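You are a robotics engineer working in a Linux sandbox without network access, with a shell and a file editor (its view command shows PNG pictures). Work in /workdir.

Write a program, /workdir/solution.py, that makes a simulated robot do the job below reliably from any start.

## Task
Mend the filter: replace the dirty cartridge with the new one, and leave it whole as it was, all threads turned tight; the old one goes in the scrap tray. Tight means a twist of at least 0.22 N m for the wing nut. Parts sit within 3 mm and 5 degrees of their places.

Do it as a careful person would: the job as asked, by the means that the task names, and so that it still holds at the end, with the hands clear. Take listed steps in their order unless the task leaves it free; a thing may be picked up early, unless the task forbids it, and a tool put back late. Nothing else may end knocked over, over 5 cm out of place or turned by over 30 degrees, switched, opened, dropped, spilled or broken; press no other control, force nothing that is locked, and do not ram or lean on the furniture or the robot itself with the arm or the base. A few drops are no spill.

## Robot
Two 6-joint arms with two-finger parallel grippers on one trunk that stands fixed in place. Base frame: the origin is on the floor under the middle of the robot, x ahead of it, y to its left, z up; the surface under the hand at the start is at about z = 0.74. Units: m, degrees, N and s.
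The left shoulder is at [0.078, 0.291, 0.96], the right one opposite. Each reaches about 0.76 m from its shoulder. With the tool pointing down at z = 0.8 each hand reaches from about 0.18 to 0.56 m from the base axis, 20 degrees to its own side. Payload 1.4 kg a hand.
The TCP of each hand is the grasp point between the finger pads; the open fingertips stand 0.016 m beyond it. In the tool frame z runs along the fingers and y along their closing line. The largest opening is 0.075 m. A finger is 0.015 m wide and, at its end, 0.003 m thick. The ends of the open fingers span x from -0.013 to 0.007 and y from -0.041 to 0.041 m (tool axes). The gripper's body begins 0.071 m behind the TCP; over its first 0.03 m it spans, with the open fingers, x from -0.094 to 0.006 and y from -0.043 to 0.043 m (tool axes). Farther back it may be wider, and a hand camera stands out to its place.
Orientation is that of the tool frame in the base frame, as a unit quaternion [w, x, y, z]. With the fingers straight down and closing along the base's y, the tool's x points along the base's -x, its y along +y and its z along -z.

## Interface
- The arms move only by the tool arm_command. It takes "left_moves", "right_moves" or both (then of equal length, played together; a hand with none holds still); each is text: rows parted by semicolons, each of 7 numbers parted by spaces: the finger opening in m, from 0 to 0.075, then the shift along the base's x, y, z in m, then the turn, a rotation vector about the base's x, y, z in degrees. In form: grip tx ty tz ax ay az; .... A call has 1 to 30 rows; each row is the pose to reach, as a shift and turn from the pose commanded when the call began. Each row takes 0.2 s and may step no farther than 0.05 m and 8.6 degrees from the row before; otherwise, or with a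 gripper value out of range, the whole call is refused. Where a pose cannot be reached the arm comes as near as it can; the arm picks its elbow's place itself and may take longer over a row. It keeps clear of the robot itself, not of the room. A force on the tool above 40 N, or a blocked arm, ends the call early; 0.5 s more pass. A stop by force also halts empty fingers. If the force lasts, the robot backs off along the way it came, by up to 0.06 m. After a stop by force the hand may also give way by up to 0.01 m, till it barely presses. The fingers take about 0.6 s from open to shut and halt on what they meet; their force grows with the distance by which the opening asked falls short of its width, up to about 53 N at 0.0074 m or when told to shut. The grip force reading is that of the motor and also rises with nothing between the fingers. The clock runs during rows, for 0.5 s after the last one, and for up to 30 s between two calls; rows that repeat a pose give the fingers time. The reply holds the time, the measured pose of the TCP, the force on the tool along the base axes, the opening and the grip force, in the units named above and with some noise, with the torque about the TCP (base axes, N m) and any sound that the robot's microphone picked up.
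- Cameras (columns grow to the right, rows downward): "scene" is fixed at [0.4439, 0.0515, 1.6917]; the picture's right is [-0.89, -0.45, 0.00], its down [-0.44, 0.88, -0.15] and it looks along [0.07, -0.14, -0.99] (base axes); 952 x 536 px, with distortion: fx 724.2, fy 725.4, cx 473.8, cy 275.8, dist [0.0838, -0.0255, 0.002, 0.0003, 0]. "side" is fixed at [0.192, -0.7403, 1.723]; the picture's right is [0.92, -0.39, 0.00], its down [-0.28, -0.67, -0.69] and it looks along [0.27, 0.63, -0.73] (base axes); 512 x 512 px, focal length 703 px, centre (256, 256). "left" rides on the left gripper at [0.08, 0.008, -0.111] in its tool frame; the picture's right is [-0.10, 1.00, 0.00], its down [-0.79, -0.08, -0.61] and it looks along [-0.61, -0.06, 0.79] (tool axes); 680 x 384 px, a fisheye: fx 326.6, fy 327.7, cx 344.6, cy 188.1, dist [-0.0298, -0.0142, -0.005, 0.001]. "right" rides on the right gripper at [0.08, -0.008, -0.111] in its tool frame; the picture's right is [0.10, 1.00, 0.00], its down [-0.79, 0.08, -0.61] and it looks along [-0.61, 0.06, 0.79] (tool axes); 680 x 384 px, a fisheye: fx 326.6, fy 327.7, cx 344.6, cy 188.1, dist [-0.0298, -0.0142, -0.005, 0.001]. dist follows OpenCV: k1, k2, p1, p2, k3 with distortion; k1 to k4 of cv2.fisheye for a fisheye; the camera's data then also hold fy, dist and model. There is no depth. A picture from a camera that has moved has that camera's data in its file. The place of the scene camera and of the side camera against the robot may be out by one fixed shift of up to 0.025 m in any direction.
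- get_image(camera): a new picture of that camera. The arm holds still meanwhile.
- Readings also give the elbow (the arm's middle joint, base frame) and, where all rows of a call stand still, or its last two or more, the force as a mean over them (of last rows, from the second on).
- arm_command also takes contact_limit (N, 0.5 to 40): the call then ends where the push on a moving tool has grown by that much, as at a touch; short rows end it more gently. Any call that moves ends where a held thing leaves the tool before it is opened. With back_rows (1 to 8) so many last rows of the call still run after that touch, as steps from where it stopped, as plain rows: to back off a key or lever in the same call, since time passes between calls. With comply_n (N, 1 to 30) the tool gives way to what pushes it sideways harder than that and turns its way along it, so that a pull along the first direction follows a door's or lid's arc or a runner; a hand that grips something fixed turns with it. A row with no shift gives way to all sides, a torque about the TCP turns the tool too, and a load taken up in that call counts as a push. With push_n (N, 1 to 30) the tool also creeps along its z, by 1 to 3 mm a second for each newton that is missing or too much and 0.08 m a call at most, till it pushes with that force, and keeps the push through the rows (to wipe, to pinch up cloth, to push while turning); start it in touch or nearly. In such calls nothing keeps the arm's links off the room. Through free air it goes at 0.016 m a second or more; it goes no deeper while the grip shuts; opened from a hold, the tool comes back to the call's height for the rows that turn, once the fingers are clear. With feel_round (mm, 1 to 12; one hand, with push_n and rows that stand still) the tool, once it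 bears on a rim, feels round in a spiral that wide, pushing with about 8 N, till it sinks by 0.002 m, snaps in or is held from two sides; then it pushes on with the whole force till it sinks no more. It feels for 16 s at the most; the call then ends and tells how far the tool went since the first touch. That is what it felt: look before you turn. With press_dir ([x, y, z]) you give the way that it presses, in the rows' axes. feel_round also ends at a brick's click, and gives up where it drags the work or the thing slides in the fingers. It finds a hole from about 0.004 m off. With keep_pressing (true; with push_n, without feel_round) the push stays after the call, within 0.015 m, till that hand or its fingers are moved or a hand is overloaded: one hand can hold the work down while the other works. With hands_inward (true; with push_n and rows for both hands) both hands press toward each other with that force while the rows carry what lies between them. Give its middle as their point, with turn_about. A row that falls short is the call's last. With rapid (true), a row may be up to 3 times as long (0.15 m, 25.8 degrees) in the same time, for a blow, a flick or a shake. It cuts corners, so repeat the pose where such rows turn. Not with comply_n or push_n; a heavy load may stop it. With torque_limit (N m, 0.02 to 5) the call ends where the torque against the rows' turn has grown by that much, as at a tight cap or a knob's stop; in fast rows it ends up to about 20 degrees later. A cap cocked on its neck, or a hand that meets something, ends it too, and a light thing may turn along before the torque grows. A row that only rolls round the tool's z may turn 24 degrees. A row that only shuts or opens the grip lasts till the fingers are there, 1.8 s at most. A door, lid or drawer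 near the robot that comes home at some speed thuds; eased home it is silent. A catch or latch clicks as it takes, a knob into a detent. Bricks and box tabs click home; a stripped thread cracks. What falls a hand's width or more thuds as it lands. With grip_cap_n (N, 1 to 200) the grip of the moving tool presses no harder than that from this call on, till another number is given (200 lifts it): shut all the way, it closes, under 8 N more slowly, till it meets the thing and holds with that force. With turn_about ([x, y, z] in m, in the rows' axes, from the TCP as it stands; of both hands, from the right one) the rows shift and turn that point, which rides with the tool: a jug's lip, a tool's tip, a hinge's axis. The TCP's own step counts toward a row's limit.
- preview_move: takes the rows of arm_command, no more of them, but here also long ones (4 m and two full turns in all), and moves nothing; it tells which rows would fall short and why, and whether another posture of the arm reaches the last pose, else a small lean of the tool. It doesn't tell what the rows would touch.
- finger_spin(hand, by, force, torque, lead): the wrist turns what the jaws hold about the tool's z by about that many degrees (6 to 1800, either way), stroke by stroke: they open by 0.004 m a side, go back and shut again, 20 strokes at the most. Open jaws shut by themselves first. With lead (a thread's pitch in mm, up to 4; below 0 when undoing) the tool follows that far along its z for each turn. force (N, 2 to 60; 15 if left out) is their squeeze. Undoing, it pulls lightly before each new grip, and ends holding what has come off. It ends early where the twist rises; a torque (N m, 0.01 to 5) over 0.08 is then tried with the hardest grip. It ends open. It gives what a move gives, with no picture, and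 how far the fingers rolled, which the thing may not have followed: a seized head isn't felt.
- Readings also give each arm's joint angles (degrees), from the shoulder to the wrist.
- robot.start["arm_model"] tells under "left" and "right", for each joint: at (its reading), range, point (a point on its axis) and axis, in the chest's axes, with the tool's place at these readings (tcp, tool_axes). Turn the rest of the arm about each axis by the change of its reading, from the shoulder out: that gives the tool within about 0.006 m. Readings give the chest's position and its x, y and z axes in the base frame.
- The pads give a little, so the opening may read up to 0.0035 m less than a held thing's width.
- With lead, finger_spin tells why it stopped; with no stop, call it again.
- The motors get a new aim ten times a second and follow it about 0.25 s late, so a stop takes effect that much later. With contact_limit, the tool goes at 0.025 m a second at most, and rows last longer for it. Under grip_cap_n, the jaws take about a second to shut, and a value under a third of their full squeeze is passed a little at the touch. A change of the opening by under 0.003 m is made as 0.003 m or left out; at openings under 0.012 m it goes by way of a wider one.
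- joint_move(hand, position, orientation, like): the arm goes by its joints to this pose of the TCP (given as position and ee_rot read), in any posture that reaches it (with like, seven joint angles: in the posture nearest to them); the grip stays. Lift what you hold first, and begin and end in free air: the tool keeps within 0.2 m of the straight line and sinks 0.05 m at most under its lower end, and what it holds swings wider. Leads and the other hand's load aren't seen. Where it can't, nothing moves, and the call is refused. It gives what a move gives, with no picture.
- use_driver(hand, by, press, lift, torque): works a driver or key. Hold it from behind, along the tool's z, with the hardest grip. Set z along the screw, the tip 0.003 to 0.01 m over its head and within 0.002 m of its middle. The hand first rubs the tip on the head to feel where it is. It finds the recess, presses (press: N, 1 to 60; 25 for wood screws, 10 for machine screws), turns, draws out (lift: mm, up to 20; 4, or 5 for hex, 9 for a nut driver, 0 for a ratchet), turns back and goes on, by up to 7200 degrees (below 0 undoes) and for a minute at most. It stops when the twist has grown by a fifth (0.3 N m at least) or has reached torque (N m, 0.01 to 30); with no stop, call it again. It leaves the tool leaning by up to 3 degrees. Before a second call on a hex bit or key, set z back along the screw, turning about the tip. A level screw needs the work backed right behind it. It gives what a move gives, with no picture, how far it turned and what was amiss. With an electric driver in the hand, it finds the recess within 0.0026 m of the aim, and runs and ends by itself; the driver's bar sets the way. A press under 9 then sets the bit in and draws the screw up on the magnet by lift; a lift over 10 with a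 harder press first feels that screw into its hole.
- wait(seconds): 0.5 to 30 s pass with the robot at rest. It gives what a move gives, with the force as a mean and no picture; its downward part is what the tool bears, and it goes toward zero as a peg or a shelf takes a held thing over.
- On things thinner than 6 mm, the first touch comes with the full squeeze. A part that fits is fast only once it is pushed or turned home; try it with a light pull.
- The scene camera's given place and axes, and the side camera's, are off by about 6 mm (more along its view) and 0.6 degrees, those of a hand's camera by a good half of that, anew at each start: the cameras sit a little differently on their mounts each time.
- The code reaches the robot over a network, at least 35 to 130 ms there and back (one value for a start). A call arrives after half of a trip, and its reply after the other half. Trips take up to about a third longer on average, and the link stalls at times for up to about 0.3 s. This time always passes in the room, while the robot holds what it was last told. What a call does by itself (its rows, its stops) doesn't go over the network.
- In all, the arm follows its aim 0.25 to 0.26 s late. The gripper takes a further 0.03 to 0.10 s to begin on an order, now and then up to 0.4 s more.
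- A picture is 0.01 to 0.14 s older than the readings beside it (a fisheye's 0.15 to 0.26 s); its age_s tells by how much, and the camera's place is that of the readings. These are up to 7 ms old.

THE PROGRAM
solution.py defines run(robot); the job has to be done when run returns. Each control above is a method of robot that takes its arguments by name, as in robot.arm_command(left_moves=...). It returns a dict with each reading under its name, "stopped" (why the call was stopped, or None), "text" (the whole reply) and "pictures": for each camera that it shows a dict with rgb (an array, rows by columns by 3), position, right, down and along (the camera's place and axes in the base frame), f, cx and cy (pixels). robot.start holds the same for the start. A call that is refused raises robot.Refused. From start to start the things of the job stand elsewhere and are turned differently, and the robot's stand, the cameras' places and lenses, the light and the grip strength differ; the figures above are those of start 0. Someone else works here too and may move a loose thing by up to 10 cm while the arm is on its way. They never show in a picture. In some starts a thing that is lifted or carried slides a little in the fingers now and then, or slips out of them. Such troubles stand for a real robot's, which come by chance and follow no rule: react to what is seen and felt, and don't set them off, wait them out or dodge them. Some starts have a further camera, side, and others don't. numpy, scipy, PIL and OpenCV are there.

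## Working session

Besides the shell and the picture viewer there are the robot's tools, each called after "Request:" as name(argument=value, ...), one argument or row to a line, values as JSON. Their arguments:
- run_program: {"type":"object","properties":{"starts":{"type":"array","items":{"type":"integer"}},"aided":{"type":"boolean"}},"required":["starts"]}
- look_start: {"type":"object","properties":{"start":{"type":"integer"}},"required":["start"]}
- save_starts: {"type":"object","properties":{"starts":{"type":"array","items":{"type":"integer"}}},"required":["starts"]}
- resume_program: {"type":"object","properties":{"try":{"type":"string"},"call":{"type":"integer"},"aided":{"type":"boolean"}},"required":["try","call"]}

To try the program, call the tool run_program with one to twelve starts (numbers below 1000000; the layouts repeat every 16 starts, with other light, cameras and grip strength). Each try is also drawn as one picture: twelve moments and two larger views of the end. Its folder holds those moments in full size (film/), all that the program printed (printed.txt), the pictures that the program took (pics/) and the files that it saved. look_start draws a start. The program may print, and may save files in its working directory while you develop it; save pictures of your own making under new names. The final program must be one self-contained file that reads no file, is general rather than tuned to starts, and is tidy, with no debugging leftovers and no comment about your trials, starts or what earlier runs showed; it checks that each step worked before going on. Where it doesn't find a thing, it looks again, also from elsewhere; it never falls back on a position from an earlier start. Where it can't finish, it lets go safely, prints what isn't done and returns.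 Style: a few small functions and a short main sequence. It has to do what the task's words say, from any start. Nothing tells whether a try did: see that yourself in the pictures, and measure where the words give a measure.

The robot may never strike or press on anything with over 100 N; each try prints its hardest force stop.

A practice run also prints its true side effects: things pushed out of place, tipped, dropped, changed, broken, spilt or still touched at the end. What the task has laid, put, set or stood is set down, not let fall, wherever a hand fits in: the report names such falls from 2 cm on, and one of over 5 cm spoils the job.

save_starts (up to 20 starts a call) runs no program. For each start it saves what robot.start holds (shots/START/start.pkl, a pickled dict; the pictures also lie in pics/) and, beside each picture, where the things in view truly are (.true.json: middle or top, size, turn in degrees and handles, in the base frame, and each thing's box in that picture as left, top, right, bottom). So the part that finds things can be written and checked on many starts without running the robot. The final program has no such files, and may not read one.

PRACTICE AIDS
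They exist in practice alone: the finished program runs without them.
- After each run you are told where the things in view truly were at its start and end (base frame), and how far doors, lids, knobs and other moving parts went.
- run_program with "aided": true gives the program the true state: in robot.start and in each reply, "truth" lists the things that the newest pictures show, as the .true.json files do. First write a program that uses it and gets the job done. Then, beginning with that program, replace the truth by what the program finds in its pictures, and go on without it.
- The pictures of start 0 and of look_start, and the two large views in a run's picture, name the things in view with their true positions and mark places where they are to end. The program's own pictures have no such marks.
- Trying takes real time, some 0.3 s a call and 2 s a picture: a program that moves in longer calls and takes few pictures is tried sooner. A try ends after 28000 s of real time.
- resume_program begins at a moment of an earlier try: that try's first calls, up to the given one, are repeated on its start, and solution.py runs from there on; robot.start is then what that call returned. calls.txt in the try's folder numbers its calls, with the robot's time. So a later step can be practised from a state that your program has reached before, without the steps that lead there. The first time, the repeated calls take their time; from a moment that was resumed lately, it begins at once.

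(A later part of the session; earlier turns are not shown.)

```bash
cd /workdir/dev; cat job.py | head -420
```

```text
# ---------------------------------------------------------------- parts

STUD_TIP = 0.126
CLEAR, LOW = 0.142, 0.058
FRONT, BACK = -0.24, 0.125
STAND_FACE, STAND_TOP = 0.163, 0.135
SLACK = 0.017
SWING = 70


class Part:
    """A part, and where it was last seen. Sizes are given in mm.

    size: its width between the fingers, its thickness and its height
    holds: how far above its foot it is gripped, standing and lying
    levels: the height of its foot when it is fitted, and where the stud begins to guide it
    least: the share of its outline that a picture has to show
    tips: the angles by which it may be tipped when it rests; without 180, both its ends are alike
    ends: the length between its end faces, and how far off its axis the TCP stays to hold those
    """

    def __init__(self, name, solids, size, holds, levels, least, pitch=28, tips=(0, 90, 180), ends=()):
        self.name, self.solids, self.least, self.pitch, self.tips = name, solids, least, pitch, tips
        self.width, self.thickness, self.height = MM * np.array(size)
        self.hold, self.waist, self.seat, self.entry, *self.ends = MM * np.array(holds + levels + ends)
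        self.corners, self.colour = np.vstack([corners for corners, _, _ in solids]), solids[0][1]
        self.winged, self.reversible = self.thickness < self.width, 180 not in tips
        self.at, self.in_hand, self.tried = upright((0, 0, self.seat)), None, []
        self.placed, self.astray = False, False
        self.table, self.home = None, None

    def middle(self, at=None):
        return apply(self.at if at is None else at, (0, 0, self.height / 2))

    def resting(self, place, yaw, tip=0):
        """Its pose with its middle over a place, and its lowest point at that place's height."""
        at = upright(place, yaw) @ tipped(self.height / 2, tip)
        return raised(at, place[2] - apply(at, self.corners)[:, 2].min())


def standing(at):
    return at[2, 2] > 0.85


def lying(at):
    return abs(at[2, 2]) <= 0.85


def on_stud(at):
    return np.linalg.norm(at[:2, 3]) < 0.012 and at[2, 3] > 0.02 and standing(at)


def on_plate(place):
    return abs(place[0]) < 0.06 and abs(place[1]) < 0.095


class Table:
    """The parts, each with the place near which it is kept, the tray, and the clutter that an overview has shown."""

    def __init__(self, homes):
        self.parts, self.clutter, self.tray = list(homes), None, None
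        for part, home in homes.items():
            part.table, part.home = self, np.array([*home, 0])


def room(hand, part, points):
    """How far each point keeps from all but this part."""
    table, (x, y, z) = part.table, points.T
    posts = [(0, 0, 0.012, STUD_TIP), (0, 0, 0.045, 0.03), (0, 0.05, 0.012, 0.034), (0, -0.05, 0.012, 0.034)]
    posts += [(*other.middle()[:2], other.width * (0.75 if lying(other.at) else 0.5),
               other.middle()[2] + other.height / 2) for other in table.parts if other is not part]
    if part.in_hand is None and on_stud(part.at):
        posts = [post for post in posts if np.hypot(*post[:2]) > 0.06]
    blocks = [(np.hypot(x - u, y - v) - radius, top) for u, v, radius, top in posts]
    base = inv(hand.frame(hand.error))
    face = min(STAND_FACE, apply(base @ part.at, part.corners)[:, 0].min())
    blocks += [(np.maximum(abs(x) - 0.05, abs(y) - 0.085), 0.01),
               (table.clutter.query(points[:, :2])[0], 0.018),
               (apply(base, points)[:, 0] - face, STAND_TOP),
               (BACK + 0.3 * z - x, 0.27)]
    if table.tray is not None:
        u, v, _ = abs(apply(inv(table.tray), points)).T
        blocks.append((abs(np.maximum(u - 0.058, v - 0.073)) - 0.004, 0.032))
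    return np.min([np.maximum(distance, z - top) for distance, top in blocks], axis=0)


def bare_places(hand, part):
    """Places where the part can stand free, the nearest to its home first."""
    grid = itertools.product(np.arange(FRONT + part.width / 2, BACK, 0.03), np.arange(-0.35, 0.35, 0.03), [0])
    places = np.array([part.home] + sorted(grid, key=lambda place: np.linalg.norm(place - part.home)))
    return places[room(hand, part, places) > part.width / 2 + 0.03]


# ---------------------------------------------------------------- moving about

def hover(part, at, tool):
    """The tool pose drawn back along the fingers till they are clear of the stud and of the part at this pose."""
    top = max(apply(at, part.corners)[:, 2].max(), STUD_TIP * on_stud(at))
    return raised(tool, (top + 0.032 - tool[2, 3]) / tool[2, 2], tool[:3, 2])


def cramped(hand, part, at, width, tool):
    """How short of room the open hand is on its way in to the part: 0 to 3, or endless where it doesn't fit."""
    if tool[2, 2] > -0.5:
        return np.inf
    shape = np.vstack([gripper(min(width + SLACK, OPEN)), gripper(width - 0.006)])
    points = np.vstack([apply(m, shape) for m in (tool, hover(part, at, tool))])
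    least = room(hand, part, points).min() if points[:, 2].min() > -0.005 else -1
    return sum(least < bound for bound in (0.008, 0.003, 0)) if least > -0.005 else np.inf


def in_reach(hand, part, at, tool):
    stops = [hover(part, at, tool), tool, raised(tool, CLEAR + 0.01 - at[2, 3] if on_stud(at) else 0.04)]
    return all(map(hand.reaches, stops)) and hand.clears_body(stops + [raised(stops[-1], 0.03)])


def choose(hand, part, groups, useful=lambda at: True):
    """A width and a tool pose to pick the part up or set it down, from groups of poses with their width.

    Poses with room for the hand come first, in their groups' order; those that were tried in vain come later.
    """
    options = []
    for i, (width, tools) in enumerate(groups):
        for tool in tools:
            at = part.at if part.in_hand is None else tool @ part.in_hand
            again = sum(np.linalg.norm(gap(tool, other) * [25, 25, 25, 1, 1, 1]) < 0.4 for other in part.tried)
            if (rank := cramped(hand, part, at, width, tool) + 2 * again) < np.inf:
                options.append(((max(rank, 1), i, rank), at, width, tool))
    for _, at, width, tool in sorted(options, key=lambda option: option[0]):
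        if in_reach(hand, part, at, tool) and useful(at):
            part.tried.append(tool)
            return width, tool
    raise Trouble(f"the {hand.side} hand has no room for the {part.name}")


def carried(hand, part, start, end):
    """Stops that take the held part from over one tool pose to over another, high only where they have to."""
    shape = np.vstack([gripper(hand.span), part.middle(part.in_hand), apply(part.in_hand, part.corners)])
    way = [shifted(start, t * gap(start, end)) for t in np.linspace(0, 1, 30)]
    hang = max(-(shape @ m[2, :3]).min() for m in way)
    low, high = ([raised(m, z + hang - m[2, 3]) for m in way] for z in (LOW, CLEAR))
    blocked = [i for i, m in enumerate(low) if room(hand, part, apply(m, shape)).min() < 0.02]
    if not blocked:
        return [low[0], low[-1]]
    i, j = blocked[0] - 1, blocked[-1] + 1
    return (([low[0], low[i], high[i]] if i >= 0 else [high[0]])
            + ([high[j], low[j], low[-1]] if j < len(way) else [high[-1]]))


def travel(hand, target, part=None):
    """Go clear of everything to the target; a wide turn leads through the middle of the wrist's range."""
    ends, way = [hand.where(), target], gap(hand.where(), target)
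    if np.linalg.norm(way[3:]) > 1.8:
        halfway = target[:3, 3] - way[:3] / 2
        ends.insert(1, upright(halfway, hand.heading(halfway)) @ grasp(0, 25))
    if np.linalg.norm(way[:2]) < 0.02 and np.linalg.norm(way[3:5]) < 0.5:
        stops = []
    elif part:
        stops = [stop for pair in zip(ends, ends[1:]) for stop in carried(hand, part, *pair)]
    else:
        stops = [raised(m, max(CLEAR + 0.02 - m[2, 3], 0)) for m in ends]
    hand.follow(stops + [target])


def park(hand):
    side = 1 if hand.side == "left" else -1
    travel(hand, hand.frame(hand.error) @ upright((0.32, side * 0.37, TABLE_Z), side * 10) @ grasp(0.27, 10))


def stand_off(hand, place, height=0.19, turn=0.0, least=15):
    """Go to where the hand's camera has a clear view of a place."""
    def tool(pitch):
        x, _, z = (grasp(height, pitch) @ hand.seat)[:3, 3]
        back = x + (z - place[2]) * np.tan(np.radians(pitch + 22))
        return upright(below, hand.heading(below) + turn) @ pose((-back, 0, 0)) @ grasp(height, pitch)

    below = min(place[0], BACK - 0.06), place[1], 0
    pitches = [pitch for pitch in range(least, 47, 3) if hand.reaches(tool(pitch))]
    if not pitches:
        raise Trouble(f"the {hand.side} hand gets no view of {np.round(place, 2)}")
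    travel(hand, tool(pitches[0]))


def tour(hand, place, height=0.19):
    """Stand off from a place on several sides, then from every stretch of the table."""
    grid = itertools.product((-0.27, -0.13, 0.02), (-0.4, -0.2, 0, 0.2, 0.4), [0])
    grid = sorted(grid, key=lambda stretch: np.linalg.norm(stretch - place))
    turns = (0, 55, -55)
    for place, turn in [(place, turn) for turn in turns] + [(p, turn) for turn in turns for p in grid]:
        with contextlib.suppress(Trouble):
            stand_off(hand, place, height, turn)
            yield np.array(place)


# ---------------------------------------------------------------- finding

def find_plate(view):
    """The filter's frame: the nearest blue patch of its plate's size within reach."""
    plates = [upright((*middle, TABLE_Z), yaw)
              for middle, long, short, yaw in view.patches("blue", TABLE_Z + 0.005, (0.45, 0), 0.5)
              if abs(long - 0.17) < 0.015 and abs(short - 0.103) < 0.012 and np.linalg.norm(middle) < 0.68]
    return min(plates, key=lambda plate: plate[0, 3], default=None)


def spot_tray(view):
    """The pose of the scrap tray's floor, if the whole tray is in the picture."""
    for middle, long, short, yaw in view.patches("orange", 0.02, (-0.1, 0), 0.45):
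        if 0.135 < long < 0.21 and 0.105 < short < 0.17 and middle[0] < BACK + 0.025:
            return upright((*middle, 0.004), yaw)


def leeway(at):
    """How far a part may truly be from this guess at its pose."""
    if on_stud(at) and at[2, 2] > 0.995:
        return spread((0.001, 2), (0.003, 1), (0.02, 2), (0.3, 1))
    if on_plate(at[:2, 3]) or 0.1 < abs(at[2, 2]) < 0.995:
        return spread((0.005, 3), (0.15, 2), (0.3, 1))
    if lying(at):
        return spread((0.002, 1), (0.008, 2), (0.3, 1), (0.06, 1), (0.15, 1))
    return spread((0.008, 2), (0.0005, 1), (0.005, 2), (0.3, 1))


def guesses(view, part, near, half):
    """Lists of poses that the part may have near a place: on the stud, straight or askew, and on each patch of its colour.

    Bare steel is easily mistaken, so it is sought the way it last stood, unless it has gone astray.
    """
    steel, eye = part.colour == "steel", view.pose[:3, 3]
    yaws, tips = range(0, 180, 20) if part.winged else [0], part.tips
    if steel and not part.astray:
        tips = [] if on_stud(part.at) else [90 if lying(part.at) else 0 if standing(part.at) else 180]
    if len(tips) != 1 and np.abs(near[:2]).max() < half:
        yield [upright((0, 0, z), yaw) for z in np.arange(part.seat, part.entry + 0.004, 0.004) for yaw in yaws]
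        if part.astray and not steel:
            yield [upright((0, 0, part.entry + dz), yaw) @ tipped(0, tip)
                   for dz in (-0.006, 0, 0.006) for yaw in range(0, 360, 30) for tip in (8, 16, 24)]
    shifts = [(*d, 0) for d in itertools.product(np.array([-1, 0, 1]) * part.thickness / 6, repeat=2)]
    for middle, long, short, _ in view.patches(part.colour, part.height / 2, near, half):
        sized = 0.6 * part.width < long < 1.5 * part.width + 2 * part.height and short < 2 * part.width
        known = steel and not on_plate(middle) and part.table.clutter.query(middle)[0] < 0.008
        ray = (np.array([*middle, part.height / 2]) - eye) / (part.height / 2 - eye[2])
        for tip in tips if sized and not known and middle[0] < BACK + 0.045 else ():
            rise = part.middle(part.resting((0, 0, 0), 0, tip))
            yield [part.resting(eye + ray * (ground + rise[2] - eye[2]) - rise + shift, yaw, tip)
                   for ground in ((0.006, 0.022) if on_plate(middle) else (0,)) for shift in shifts
                   for yaw in (range(0, 180 if part.reversible else 360, 20) if tip % 180 else yaws)]


def propped(view, part, at):
    """The pose near this one, and its share, of a part that may lean on something."""
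    poses = [at @ upright((0, 0, 0), yaw) @ tipped(part.height / 2, 14) @ upright((0, 0, 0), -yaw)
             for yaw in range(0, 360, 60)]
    found, share = match(view, part.solids, poses, lambda _: spread((0.008, 3), (0.25, 3)))
    return found, share * (apply(found, part.corners)[:, 2].min() < 0.024) - 0.08


def sunken(part, at):
    """Whether the part, at this pose, would cut into the table or the filter's seat."""
    x, y, z = apply(at, part.corners).T
    return np.any(z < np.where(np.hypot(x, y) < 0.028, 0.025, -0.007))


def spot(view, part, near, half):
    """The part's likeliest pose in this picture, near a place, and how sure that is: over 1 is sure enough."""
    found, share = match(view, part.solids, [part.at], leeway)
    if share < part.least + 0.1:
        rivals = [match(view, part.solids, poses, leeway) for poses in guesses(view, part, near, half)]
        if part.astray and part.colour != "steel":
            rivals += [propped(view, part, at) for at, _ in sorted(rivals, key=lambda result: result[1])[-2:]]
        rivals = [(at, share) for at, share in rivals if not sunken(part, at)]
        found, share = max([(found, share + 0.08)] + rivals, key=lambda result: result[1])
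    return found, share / part.least


def locate(hand, part):
    """Look round till the part is seen; what may be the part gets a closer look."""
    for i, place in enumerate(tour(hand, part.middle())):
        part.astray |= i > 2
        found, sure = spot(hand.look(), part, place, 0.16)
        if 0.65 < sure <= 1:
            middle = part.middle(found)
            with contextlib.suppress(Trouble):
                stand_off(hand, middle, 0.165)
                found, sure = spot(hand.look(), part, middle, 0.08)
        if sure > 1:
            part.at, part.astray = found, False
            return
    raise Trouble(f"the {part.name} is not to be seen")


def find_spare(hand, part):
    """Find a part that stood on the table from the start, and no longer count it as clutter."""
    locate(hand, part)
    points = part.table.clutter.data
    part.table.clutter = KDTree(points[np.linalg.norm(points - part.middle()[:2], axis=1) > 0.055])


def find_tray(hand, table):
    for _ in tour(hand, np.zeros(3) if table.tray is None else table.tray[:3, 3], 0.24):
        if (tray := spot_tray(hand.look())) is not None:
            table.tray = tray
            return tray
    raise Trouble("the scrap tray is not to be seen")


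def overviews(robot, hands):
    """Pictures of the table with both arms out of the way: from the fixed cameras, then from the hands."""
    for hand in hands:
        park(hand)
    for camera in ("scene", "scene", "side"):
        if camera in robot.start["pictures"]:
            yield View(robot.get_image(camera=camera)["pictures"][camera])
    for hand in hands:
        for place in ((0.5, 0.1, 0), (0.5, -0.1, 0)):
            stand_off(hand, apply(hand.frame(hand.error), place) * [1, 1, 0], 0.27)
            yield View(robot.get_image(camera=hand.side)["pictures"][hand.side])
        park(hand)


def survey(robot, hands, table):
    """Find the filter, and note what else is on the table."""
    for view in overviews(robot, hands):
        if (site := find_plate(view)) is not None:
            break
    else:
        raise Trouble("the filter is not to be seen")
    for hand in hands:
        hand.site = site
    view.pose = inv(site) @ view.pose
    busy, points = view.from_above("busy", 0, (-0.1, 0), 0.45)
    busy &= apply(site, points)[..., 0] > STAND_FACE + 0.04
    table.clutter = KDTree(points[ndimage.binary_opening(busy, iterations=2), :2])
    table.tray = spot_tray(view)


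def calibrate(hand, landmarks):
    """Learn the hand's errors from several views of the filter."""
    park(hand.other)
    least = 15 if hand.side == "left" else 27
    views = [(0.21, 0, 0), (0.17, 0, 9), (0.18, -35, 3), (0.18, 35, 3), (0.16, 0, 9)]
    for attempt in range(3):
        for i, (height, turn, more) in enumerate(views):
            stand_off(hand, (0, 0, 0.03), height + 0.015 * attempt, turn, least + more)
            view = hand.look(landmarks, first=i == 0)
        if view.support > 0.3:
            return
        hand.forget()
    raise Trouble(f"the {hand.side} hand's camera does not make out the filter")


# ---------------------------------------------------------------- handling

def holding(hand, excess=0.004):
    return -0.004 < hand.reading("opening") - hand.span < excess


def held(hand, part):
    return hand.where() @ part.in_hand


def check_hold(hand, part):
    """See how the part lies in the fingers now."""
    if not holding(hand):
        raise Trouble(f"the {part.name} is not in the fingers")
    view, tool, solids = hand.look(), hand.where(), placed(part.in_hand, part.solids)
    slid = [raised(tool, dz) @ pose((dx, 0, 0), (0, tilt, 0))
            for dz in np.arange(-0.012, 0.004, 0.003) for dx in (-0.002, 0, 0.002) for tilt in (-0.2, 0, 0.2)]
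    firm, loose = (np.diag(np.square([0.0012, 0.0007, 0.002, 0.02, tilt, 0.03])) for tilt in (0.03, 0.08))
    found, share = match(view, solids, [tool], lambda _: firm)
    other, better = match(view, solids, slid, lambda _: loose)
    if better > max(1.2 * share, 0.9 * part.least):
        found, share = other, better
    if share > 0.7 * part.least:
        part.in_hand = inv(tool) @ found @ part.in_hand


def upright_grips(hand, part):
    """Groups of tool poses that hold a part which stands on its foot, or aslant one which stands on its head."""
    foot = part.at if standing(part.at) else part.at @ tipped(part.height / 2, 180)
    yaws = hand.heading(foot[:3, 3]) + np.array([0, 30, -30, 60, -60, 90, -90])
    if part.winged:
        yaws = sorted(yaw_of(foot) + np.array([0, 180]), key=lambda yaw: -np.cos(np.radians(yaw - yaws[0])))
    holds = ([grasp(part.hold, part.pitch + more) for more in (0, 8, 16)] if standing(part.at)
             else [grasp(part.waist, 50, 0.012)], [grasp(part.hold, pitch) for pitch in (12, -5, -22)])
    return [(part.width, [foot @ upright((0, 0, 0), yaw - yaw_of(foot)) @ hold for yaw in yaws for hold in group])
            for group in holds]


def lying_grips(part, at):
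    """Groups of tool poses that hold a fallen part.

    First those aslant, which a quarter turn of the wrist rights; then plain ones; then by its ends and near its foot.
    """
    def group(width, height, depth, ways, rolls=(0, 0.25, -0.25)):
        return width, [upright(apply(at, (0, 0, height)), along + yaw) @ pose(turn=(roll, 0, 0)) @ grasp(0, pitch, depth)
                       for roll in rolls for yaw, pitch in ways]

    along = np.degrees(np.arctan2(at[1, 2], at[0, 2]))
    depth = np.clip(0.025 - 0.72 * part.thickness, 0.003, 0.0125)
    droop = np.clip(-30 * at[2, 2], 0, 6)
    aslant = [(180, 50 + droop), (0, -40 - droop)] + [(0, 50), (180, -40)] * part.reversible
    plain = list(itertools.product((0, 180), (28, 12, 44, -5, -22, -38)))
    groups = [group(part.width, part.waist, depth, ways) for ways in (aslant, plain)]
    if part.ends:
        length, off = part.ends
        groups += [group(length, length / 2, off, [(yaw + 90, pitch) for yaw, pitch in plain], [0]),
                   group(part.width, part.waist / 2, depth, plain)]
    return groups


def approach(hand, part):
    """Point the open fingers at the part, and return the tool pose that holds it, after a last look."""
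    for _ in range(4):
        before, middle = part.at, part.middle()
        groups = lying_grips(part, before) if lying(before) else upright_grips(hand, part)
        hand.span, tool = choose(hand, part, groups)
        hand.set_grip(hand.span + SLACK)
        travel(hand, hover(part, before, tool))
```

```bash
cd /workdir/dev; sed -n '420,730p' job.py; cat dbg.py; cat exp.py; cat ed.py
```

```text
        travel(hand, hover(part, before, tool))
        found, sure = spot(hand.look(), part, middle, 0.14)
        turn = gap(before, found)[3:] if part.winged else np.cross(before[:3, 2], found[:3, 2])
        still = np.linalg.norm(part.middle(found) - middle) < 0.007 and np.linalg.norm(turn) < 0.3
        if sure <= (0.75 if still else 1):
            break
        part.at = found
        if still and before[:3, 2] @ found[:3, 2] > 0:
            return pose(part.middle(), turn) @ pose(-middle) @ tool
        part.tried.pop()
    part.astray = part.colour != "steel"
    raise Trouble(f"the {part.name} is no longer where it was")


def grip(hand, part):
    """Go in along the fingers and shut them; close to the table, the last of the way is straight down."""
    tool = approach(hand, part)
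    spare = max(0.008 - apply(tool, gripper(hand.grip))[:, 2].min(), 0)
    if hand.lower(raised(tool, spare), up=-tool[:3, 2]) > 0.005 or spare and hand.lower(tool) > 0.006:
        raise Trouble(f"the fingers do not get down beside the {part.name}")
    take(hand, part)
    hand.set_grip(0, grip_cap_n=40)
    if not holding(hand, 0.0016):
        part.in_hand = None
        raise Trouble(f"the fingers missed the {part.name}, or caught more than it")


def take(hand, part):
    """Note the part's pose in the hand, with its y axis along the fingers' closing line if that runs across it."""
    tool = hand.where()
    if part.reversible and tool[:3, 2] @ part.at[:3, 2] > 0:
        part.at = part.at @ tipped(part.height / 2, 180)
    axis = part.at[:3, 2]
    x = np.cross(tool[:3, 1] if abs(tool[:3, 1] @ axis) < 0.7 else np.cross(axis, UP), axis)
    x /= np.linalg.norm(x)
    part.in_hand = inv(tool) @ pose(part.at[:3, 3], np.c_[x, np.cross(axis, x), axis])
    part.placed = False


def pick(hand, part):
    (unscrew if part.winged and on_stud(part.at) else grip)(hand, part)
    hand.lift(CLEAR - held(hand, part)[2, 3] if on_stud(part.at) else 0.016)
    check_hold(hand, part)


def let_go(hand, part):
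    hand.send([hand.joints] * 2)
    part.at, part.in_hand, part.tried = held(hand, part), None, []
    hand.set_grip(hand.span + SLACK)
    hand.lift(part.height - part.hold + 0.02)


def rightable(hand, part, at):
    width, tools = lying_grips(part, at)[0]
    return any(cramped(hand, part, at, width, tool) == 0 and in_reach(hand, part, at, tool) for tool in tools)


def set_down(hand, part, place=None):
    """Set the part down, upright if the grip allows it: at this place, or on the bare table where it can be righted."""
    places = bare_places(hand, part) if place is None else [place]
    groups = [(hand.span, [part.resting(site, hand.heading(site) + turn, tip) @ inv(part.in_hand)
                           for site in places for turn in (0, 45, -45, 90, -90, 135, -135, 180) for tip in tips])
              for tips in ([0], [-part.tips[1], part.tips[1]])]
    tool = choose(hand, part, groups, lambda at: standing(at) or place is not None or rightable(hand, part, at))[1]
    rest = tool @ part.in_hand
    travel(hand, raised(rest, 0.04) @ inv(part.in_hand), part)
    check_hold(hand, part)
    hand.lower(raised(rest, -0.006) @ inv(part.in_hand), 0.008)
    check_hold(hand, part)
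    if gap(rest, held(hand, part))[2] > 0.01:
        raise Trouble(f"the {part.name} does not get down")
    let_go(hand, part)


def put_on_stud(hand, part):
    """Lower the part over the stud; where it catches, lift it a little, look and try beside."""
    yaw = hand.heading((0, 0)) + (50 if part.winged else 0)
    home = part.seat + (0.010 if part.winged else 0.003)

    def tool(z, miss=(0, 0)):
        return upright((*miss, z), yaw) @ inv(part.in_hand)

    travel(hand, tool(CLEAR + 0.003), part)
    check_hold(hand, part)
    if part.entry < 0.1:
        hand.lower(tool(part.entry + 0.02))
        check_hold(hand, part)
    for miss in 0.0013 * np.array([(0, 0), (0, 0), (1, 0), (0, 1), (-1, 0), (0, -1)]):
        hand.lower(tool(part.seat - 0.005, miss), part.entry - part.seat + 0.006)
        check_hold(hand, part)
        level = held(hand, part)[2, 3]
        if level < max(home, min(part.entry - 0.02, part.seat + 0.009)):
            if part.winged:
                yaw -= 110
                hand.move(tool(level - 0.003), angle=8, torque_limit=0.15)
            return let_go(hand, part)
        hand.settle(tool(level + 0.01))
        check_hold(hand, part)
    raise Trouble(f"the {part.name} does not go onto the stud")


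def release(hand, part):
    """Empty the hand: set down what it still holds, or note where that fell."""
    for _ in range(6):
        if part.in_hand is None:
            break
        with contextlib.suppress(Trouble, hand.robot.Refused):
            hand.set_grip(0)
            at = held(hand, part)
            if holding(hand):
                hand.lift(CLEAR - at[2, 3] if on_plate(at[:2, 3]) else 0.016)
                set_down(hand, part)
            else:
                part.at, part.in_hand, part.astray = upright(at[:3, 3] * [1, 1, 0]), None, True
    if part.in_hand is not None:
        hand.lower(raised(hand.where(), -held(hand, part)[2, 3] - 0.03))
        let_go(hand, part)
    if hand.grip == 0:
        hand.set_grip(hand.span + SLACK)


# ---------------------------------------------------------------- the wing nut

def see_nut(hand, nut):
    """Find the nut's height and yaw on the stud."""
    view = hand.look(BASE + placed(pose((0, 0, 0.03)), COVER))
    poses = [upright((0, 0, nut.at[2, 3] + dz), yaw) for dz in (-0.002, 0, 0.002) for yaw in range(0, 180, 10)]
    found, share = match(view, NUT, poses, lambda _: spread((0.0005, 2), (0.003, 1), (0.01, 2), (0.2, 1)))
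    if share < 0.2:
        raise Trouble("the wing nut is not to be seen on the stud")
    nut.at = upright((0, 0, found[2, 3]), yaw_of(found))


def stroke(hand, nut, way, lead=0, **options):
    """Grip the nut as far back as the wrist goes and turn it: way 1 undoes it, -1 does it up.

    The fingers take the wings' tips where those lie within the wrist's swing, and else the hub.
    Returns whether they hold the tips, and why the turn stopped early.
    """
    heading = hand.heading((0, 0))

    def plan():
        slack = (way * (yaw_of(nut.at) - heading) + SWING) % 180
        return heading - way * (SWING - slack % 90 + (lead if slack < 90 else 0)), slack < 90

    def tool(yaw, tips):
        return upright(nut.at[:3, 3], yaw) @ grasp(0.0175 if tips else 0.020, nut.pitch)

    hand.set_grip(0.06)
    travel(hand, raised(tool(*plan()), 0.002))
    if plan()[1] or lead:
        see_nut(hand, nut)
    start, tips = plan()
    hand.settle(tool(start, tips))
    hand.set_grip(0, grip_cap_n=200 if lead else 40)
    if abs(hand.reading("opening") - (nut.width if tips else 0.017)) > 0.005:
        hand.set_grip(0.06)
        see_nut(hand, nut)
        return False, "missed"
    why = hand.move(tool(start + way * (30 if tips else 54) if lead else heading + way * SWING, tips), **options)
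    turned = yaw_of(hand.where()) - start
    nut.at = upright(nut.at[:3, 3], yaw_of(nut.at) + (turned if tips else way * max(way * turned - 24, 0)))
    return tips, why


def unscrew(hand, nut):
    """Undo the nut till it is seen to follow a light pull."""
    hand.span = nut.width
    for i in range(60):
        tips, why = stroke(hand, nut, 1, lead=6 if i < 2 else 0, angle=8)
        if tips and not why and nut.at[2, 3] > nut.seat + 0.006:
            aim, pulled = hand.aim, raised(hand.where(), 0.008)
            take(hand, nut)
            for _ in range(2):
                hand.steer(pulled)
            check_hold(hand, nut)
            if held(hand, nut)[2, 3] > nut.at[2, 3] + 0.003:
                return
            hand.send([aim] * 2)
            nut.in_hand = None
    raise Trouble("the wing nut does not come off")


def screw_down(hand, nut):
    """Run the nut down till it meets the cover, then turn it slowly till the twist has been reached twice."""
    def seated():
        return nut.at[2, 3] < nut.seat + 0.0015

    stops = 0
    for _ in range(80):
        if stops:
            stops += "torque" in stroke(hand, nut, -1, lead=6, angle=2, torque_limit=0.35)[1]
        else:
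            stops += "torque" in stroke(hand, nut, -1, angle=4 if seated() else 8, torque_limit=0.15)[1] and seated()
        if stops == 3:
            hand.set_grip(0.06)
            see_nut(hand, nut)
            return seated()
    raise Trouble("the wing nut does not come tight")


# ---------------------------------------------------------------- the job

def persist(hand, part, attempt):
    """Find the part and make the attempt, again and again till it tells that the work is done."""
    park(hand.other)
    part.tried = []
    for _ in range(10):
        locate(hand, part)
        try:
            if attempt():
                return
        except (Trouble, hand.robot.Refused) as trouble:
            print(f"Trying again: {trouble}.")
            release(hand, part)
    raise Trouble(f"the {part.name} did not get to its place")


def bring(hand, part, put, there):
    """Pick the part up and put it, till it is seen to be there; failing that, the other hand sets it out first."""
    def attempt():
        if there() and part.placed:
            return True
        pick(hand, part)
        put()
        part.placed = True

    def set_out():
        pick(hand.other, part)
        set_down(hand.other, part)
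        return True

    part.placed = False
    try:
        persist(hand, part, attempt)
    except Trouble as trouble:
        print(f"Trying the other hand: {trouble}.")
        persist(hand.other, part, set_out)
        persist(hand, part, attempt)


def remove(hand, part):
    bring(hand, part, lambda: set_down(hand, part), lambda: standing(part.at) and not on_stud(part.at))


def scrap(hand, part):
    def in_tray():
        x, y, z = abs(apply(inv(find_tray(hand, part.table)), part.middle()))
        return x < 0.045 and y < 0.06 and z < part.height / 2 + 0.012

    bring(hand, part, lambda: set_down(hand, part, part.table.tray[:3, 3]), in_tray)


def install(hand, part):
    def put():
        suited = standing(part.at) and hand.reaches(upright((0, 0, CLEAR), hand.heading((0, 0))) @ inv(part.in_hand))
        (put_on_stud if suited else set_down)(hand, part)

    top = part.seat + (0.010 if part.winged else 0.002)
    bring(hand, part, put, lambda: on_stud(part.at) and part.at[2, 3] < top)


def tighten(hand, nut):
    persist(hand, nut, lambda: (screw_down if on_stud(nut.at) else install)(hand, nut))


def plan(robot, left, right):
    nut = Part("wing nut", NUT, (38.8, 17, 20), (19, 15), (111, 126), least=0.3, pitch=22, tips=(0, 101, 180))
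    cover = Part("cover", COVER, (64.4, 64.4, 81), (53, 45), (30, 66), least=0.46,
                 tips=(0, 90, 138, 180), ends=(67.2, 31))
    spring = Part("spring", SPRING, (23, 23, 18), (20, 12), (74, 126), least=0.4, pitch=22, ends=(18, 8))
    dirty = Part("dirty cartridge", DIRTY, (46, 46, 44), (30, 22), (30, 37), least=0.4, pitch=34,
                 tips=(0, 90), ends=(44, 3))
    new = Part("new cartridge", CARTRIDGE, (46, 46, 44), (32, 22), (30, 37), least=0.27, tips=(0, 90), ends=(44, 3))
    table = Table({nut: (-0.115, 0.03), spring: (-0.105, -0.045), cover: (-0.19, -0.08),
                   new: (0, 0.18), dirty: (-0.1, -0.2)})
    new.at = upright(new.home)
    closed_filter = BASE + placed(cover.at, COVER)
    return [("find the filter", survey, robot, (left, right), table),
            ("sight the right hand", calibrate, right, closed_filter),
            ("sight the left hand", calibrate, left, closed_filter),
            ("find the new cartridge", find_spare, left, new),
            ("take off the wing nut", remove, left, nut),
            ("take off the cover", remove, left, cover),
            ("take off the spring", remove, left, spring),
            ("put the dirty cartridge in the scrap tray", scrap, right, dirty),
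            ("fit the new cartridge", install, left, new),
            ("fit the spring", install, left, spring),
            ("fit the cover", install, left, cover),
            ("fit the wing nut", install, left, nut),
            ("tighten the wing nut", tighten, left, nut)]


def run(robot):
    left, right = Hand(robot, "left"), Hand(robot, "right")
    left.other, right.other = right, left
    steps = plan(robot, left, right)
    for i, (_, step, *arguments) in enumerate(steps):
        try:
            step(*arguments)
        except (Trouble, robot.Refused) as trouble:
            print(f"Stopped: {trouble}. Not done: {'; '.join(task for task, *_ in steps[i:])}.")
            break
    for hand in (left, right):
        with contextlib.suppress(Trouble, robot.Refused):
            hand.set_grip(OPEN)
            park(hand)


# ---- development harness (not part of the final program)
import pickle, time, traceback, os, sys, builtins, zlib
np.set_printoptions(precision=1,suppress=True,linewidth=220)
DBG=dict(n=0,log=[],matches=[],resume=None,t0=time.time(),drops=[],short=[],part=None,way=0,go_on=False)
LOG=open('log.txt','w')
def print(*a,**k):
    builtins.print(*a,file=LOG,flush=True)
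    if str(a[0]).startswith(('Trying','Stopped','DROP','Traceback')): DBG['short'].append(' '.join(map(str,a))[:70].replace('Trying again: ',''))
TRUE={'new cartridge':'new cartridge','spring':'filter spring','cover':'finned filter cover','wing nut':'wing nut','dirty cartridge':'dirty cartridge'}
def overlay(view,solids,z=2):
    o=cv2.resize(np.clip(view.rgb*1.25,0,255).astype(np.uint8),None,fx=z,fy=z,interpolation=cv2.INTER_CUBIC)
    for c,col,sg in solids:
        if not in_sight(c,sg): continue
        _,uv,n=view.outline(c); d,ok=view.edges(col,sg,uv,n,2)
        for u,dd,k in zip(uv,d,ok):
            if abs(u).max()<2000: cv2.circle(o,tuple(np.round((u+.5)*z-.5).astype(int)),0,((0,255,0) if abs(dd)<0.8 else (255,255,0)) if k else (0,160,255),1)
    return o
def snap(view,solids=(),tag=''):
    cv2.imwrite(f"d{DBG['robot'].n:04d}_{tag}.jpg",overlay(view,placed(inv(view.pose),solids))[...,::-1],[1,85])
def keep(view,tag,**kw):
    pic=dict(view.picture); pic['rgb']=cv2.imencode('.png',pic['rgb'])[1]
    DBG['log'].append(dict(tag=tag,pic=pic,pose=view.pose.copy(),n=DBG['robot'].n,truth=dict(DBG['robot'].truth),seen=dict(DBG['robot'].seen),**kw))
_vi=View.__init__
def _vinit(self,picture):
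    _vi(self,picture); self.picture=picture; DBG['view']=self
View.__init__=_vinit
class Proxy:
    def __init__(s,robot,n=0): s.r=robot; s.start=robot.start; s.Refused=robot.Refused; s.n=n; s.truth={}; s.seen={}; s.take(robot.start)
    def take(s,r):
        for t in r.get('truth',[]) or []: s.truth[t['name']]=t; s.seen[t['name']]=s.n
    def __getattr__(s,name):
        def call(**kw):
            s.n+=1
            try: r=getattr(s.r,name)(**kw)
            except s.Refused as e: print('     #',s.n,name,'REFUSED',e); raise
            s.take(r)
            extra=[l for l in r['text'].split('\n') if not l.startswith(('left_','right_','left joints','right joints','chest','clock','taken','truth'))]
            extra=[l for l in extra if not l.startswith('stops so far')]
            if extra: print('     #',s.n,name,str(extra)[:170 if name!='preview_move' else 400])
            return r
        return call
    def t(s,name):
        t=s.truth.get(TRUE.get(name,name))
        return t and ((np.array(t['centre'])-origin())*1000).round(0).tolist()+[t['yaw'],t['tilt']]
def origin():
    t=DBG['robot'].truth.get('scrap')
    DBG.setdefault('origin',np.array(t['top'])+[-0.05,0.23,-0.004] if t else None)
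    return DBG['origin'] if DBG['origin'] is not None else np.array([0.5,0.05,0.74])
def tell(h): return f"open {h.reading('opening')*1000:.1f} F{h.reading('wrist_force')} Tz {h.reading('torque')[2]:.2f}"
def NOTE(tag,part,at,extra='',pic=True):
    robot=DBG['robot']; view=DBG['view']; t=robot.truth.get(TRUE[part.name]); err=''
    if t:
        err=f"true {robot.t(part.name)}" + ('' if robot.seen[TRUE[part.name]]>=robot.n-1 else '(old)')
        if at is not None: err+=f" err {(apply(at,[0,0,part.height/2])+origin()-t['centre'])*1000}"
    where='None' if at is None else f"{at[:3,3]*1000} yaw {yaw_of(at):.0f} tilt {np.degrees(np.arccos(np.clip(at[2,2],-1,1))):.1f}"
    print(f'  [{robot.n}]',tag,part.name,where,'share',sorted(round(float(m[1]),2) for m in DBG['matches'])[::-1][:4],f'marks {getattr(view,"support",0):.2f}',err,extra)
    if pic:
        snap(view,BASE+(placed(at,part.solids) if at is not None else []),f'{tag}_{part.name.split()[0]}'); keep(view,tag,name=part.name,at=at,before=part.at.copy())
    DBG['matches']=[]
def wrap(name,after,before=None):
    f=globals()[name]
    def g(*a,**k):
        b=before and before(*a,**k)
        r=f(*a,**k); after(r,b,*a,**k); return r
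    globals()[name]=g
wrap('match',lambda r,b,*a: DBG['matches'].append(r))
wrap('spot',lambda r,b,view,part,*a: NOTE('spot',part,r[0] if r[1]>0.65 else None,'' if r[1]>1 else 'UNSURE',pic=r[1]>0.65 or DBG['robot'].n%3==0))
wrap('check_hold',lambda r,b,hand,part: NOTE('hold',part,hand.where()@part.in_hand,f"moved {gap(b,part.in_hand)*[1000,1000,1000,57.3,57.3,57.3]} {tell(hand)}"),lambda hand,part: part.in_hand.copy())
_see=see_nut
def see_nut(hand,nut):
    DBG['n']+=1
    try: _see(hand,nut)
    finally: NOTE('nut',nut,nut.at,pic=DBG['n']%8==1 or DBG['matches'][-1][1]<0.3)
wrap('stroke',lambda r,b,hand,nut,way,lead=0,**k: (lead or r[1]) and print('     stroke',way,'lead',lead,r[0],r[1][:60],tell(hand)))
wrap('spot_tray',lambda r,b,*a: (print(f"  [{DBG['robot'].n}] tray",None if r is None else (r[:3,3]*1000,round(yaw_of(r))),DBG['robot'].t('scrap tray')),snap(DBG['view'],[],'tray'),keep(DBG['view'],'tray',at=r)))
wrap('let_go',lambda r,b,hand,part: print(f"  [{DBG['robot'].n}] let go {part.name} at",part.at[:3,3]*1000,f"tilt {np.degrees(np.arccos(np.clip(part.at[2,2],-1,1))):.1f}"))
def _ch(r,b,hand,part,groups,*a,**k):
    w,m=r; print(f"  [{DBG['robot'].n}] chose",[(g,i) for g,(_,ps) in enumerate(groups) for i,p in enumerate(ps) if p is m],"at",m[:3,3]*1000,f"y-h {(yaw_of(m)-hand.heading(m[:3,3])+180)%360-180:.0f} pitch {np.degrees(np.arcsin(-m[2,0])):.0f} roll {np.degrees(np.arcsin(m[2,1])):.0f} w {w*1000:.0f} room {room(hand,part,apply(m,gripper(min(w+SLACK,OPEN)))).min()*1000:.0f}")
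_follow=Hand.follow
def _dfollow(self,stops):
    e=[]
    for s in stops:
        _follow(self,[s]); e.append(gap(s,self.where())[:3]*1000)
    DBG.setdefault('res',[]).extend(e)
    if self.grip==0 and len(stops)>1: print('     via',[(s[:3,3]*1000).round().astype(int).tolist() for s in stops],'dz',np.array(e)[:,2])
Hand.follow=_dfollow
wrap('choose',_ch)
def _cal(r,b,hand,l): print('  calibrated',np.degrees(hand.error[:6]),hand.error[6:9]*1000,np.degrees(hand.error[9:12]),hand.error[12:15]*1000,np.degrees(hand.error[15:]),round(DBG['view'].support,2)); snap(DBG['view'],l,'cal')
wrap('calibrate',_cal)
wrap('survey',lambda r,b,robot,hands,table,*a: keep(DBG['view'],'overview') or print('  site',hands[0].site[:3,3]*1000,round(yaw_of(hands[0].site),1),[(p.name,(bare_places(hands[0],p)[0,:2]*1000).round().tolist()) for p in table.parts]))
# practice drops: DBG['drops'] = [(part name, path length after the pick), ...]
def _picked(r,b,hand,part): DBG['part']=part; DBG['way']=0
wrap('take',_picked)
_send=Hand.send
def _dsend(self,path,**o):
    p=DBG['part']; d=next((d for d in DBG['drops'] if p is not None and d[0]==p.name and d[1]==DBG['step']),None)
    if d and p.in_hand is not None and self.grip==0:
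        pts=[self.chain(q)[0][:3,3] for q in [self.aim]+list(path)]
        for k in range(len(path)):
            DBG['way']+=np.linalg.norm(pts[k+1]-pts[k])
            at=self.frame(self.error)@self.chain(path[k]+self.error[:6])[0]@p.in_hand
            if d[2](DBG['way'],at) and k<26:
                DBG['drops'].remove(d); start=self.chain(self.aim)[0]; path=(list(path)+[path[-1]]*2)[:k+3]
                rows=[gap(start,self.chain(q)[0])*[1,1,1,*np.degrees([1,1,1])] for q in path]
                text=";".join(" ".join(f"{v:.5f}" for v in (0 if i<=k else min(self.span+0.008,OPEN),*row)) for i,row in enumerate(rows))
                self.note(self.robot.arm_command(**{f"{self.side}_moves":text})); self.aim=path[-1]
                print('DROP',p.name,(at[:3,3]*1000).round()); DBG['way']=0; self.grip=0
                _send(self,[self.aim]*3)
                return "the held thing left the tool"
    return _send(self,path,**o)
Hand.send=_dsend
_plan=plan; _run=run
def plan(robot,left,right):
    steps=_plan(robot,left,right)
    parts={a.name:a for s in steps for a in s if isinstance(a,Part)}; DBG['parts']=parts; DBG['hands']=left,right
    first=0; table=parts['cover'].table
    if DBG['resume']:
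        first,robot.n,hs,ps,DBG['origin'],table.clutter,table.tray=pickle.load(open(DBG['resume'],'rb'))
        for h,d in zip((left,right),hs): h.__dict__.update(d)
        for k,d in ps.items():
            if isinstance(d,dict): parts[k].__dict__.update(d)
            else: parts[k].at,parts[k].in_hand,parts[k].home=d
    def save(i,name):
        pickle.dump((i,robot.n,[{k:v for k,v in h.__dict__.items() if k not in('robot','other')} for h in (left,right)],{k:{a:v for a,v in p.__dict__.items() if a in ('at','in_hand')} for k,p in parts.items()},origin(),table.clutter,table.tray),open(name,'wb'))
    DBG['save']=save
    def staged(i,task,step):
        def go(*a):
            print(f"STEP {i} {task} call {robot.n} t {time.time()-DBG['t0']:.0f}"); DBG['step']=i
            save(i,f'ck{i}.pkl')
            try: return step(*a)
            except Trouble as t:
                if not DBG['go_on'] or i not in (4,5,6,7): raise
                print('Stopped (going on)',t)
        return go
    return [(task,staged(i,task,step),*a) for i,(task,step,*a) in enumerate(steps)][first:DBG.get('last')]
_locate=locate
def locate(hand,part):
    if DBG['short']: DBG['save'](DBG['step'],f"ckc{DBG['robot'].n}.pkl")
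    return _locate(hand,part)
def run(robot):
    DBG["robot"]=Proxy(robot)
    if DBG['resume']: DBG['robot'].start=pickle.load(open(os.path.dirname(DBG['resume'])+'/start.pkl','rb'))
    pickle.dump(DBG['robot'].start,open('start.pkl','wb'))
    DBG['rng']=np.random.default_rng(zlib.crc32(DBG['robot'].start['pictures']['scene']['rgb'].tobytes()))
    DBG.get('setup',lambda:0)()
    try: _run(DBG["robot"])
    except Exception: print(traceback.format_exc())
    finally: pickle.dump(DBG['log'],open('log.pkl','wb'))
    if DBG.get('res'): print('trail',np.percentile(DBG['res'],[0,5,50,95,100],axis=0).T.round(1).tolist())
    print('END',DBG['robot'].n,f"t {time.time()-DBG['t0']:.0f}")
    builtins.print(len(DBG['short']),'notes; last:',DBG['short'][-1:], 'END',DBG['robot'].n,f"t {time.time()-DBG['t0']:.0f}")
def _setup():
    rng=DBG['rng']; ds=[]
    for name,step in [('cover',5),('dirty cartridge',7),('new cartridge',8),('cover',10)]:
        if rng.random()<0.7:
            w=rng.uniform(0.03,0.40) if step!=7 else rng.uniform(0.05,0.40)
            ds.append((name,step,lambda way,at,w=w: way>w and at[2,3]>0.008 and not (np.linalg.norm(at[:2,3])<0.006 and at[2,3]<0.12)))
    DBG['drops']=ds; print('drops',[d[:2] for d in ds])
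DBG['setup']=_setup
class F:
    def __init__(s,f): s.f='/workdir/dev/'+f; s.s=open(s.f).read()
    def rep(s,a,b,n=1):
        assert s.s.count(a)==n,(a,s.s.count(a)); s.s=s.s.replace(a,b); s.save()
    def cut(s,a,b,new):
        assert s.s.count(a)==1,(a,s.s.count(a)); i=s.s.index(a); j=s.s.index(b,i) if b else len(s.s); s.s=s.s[:i]+new+s.s[j:]; s.save()
    def save(s): open(s.f,'w').write(s.s)
core,job,dbg=F('core.py'),F('job.py'),F('dbg.py')
```

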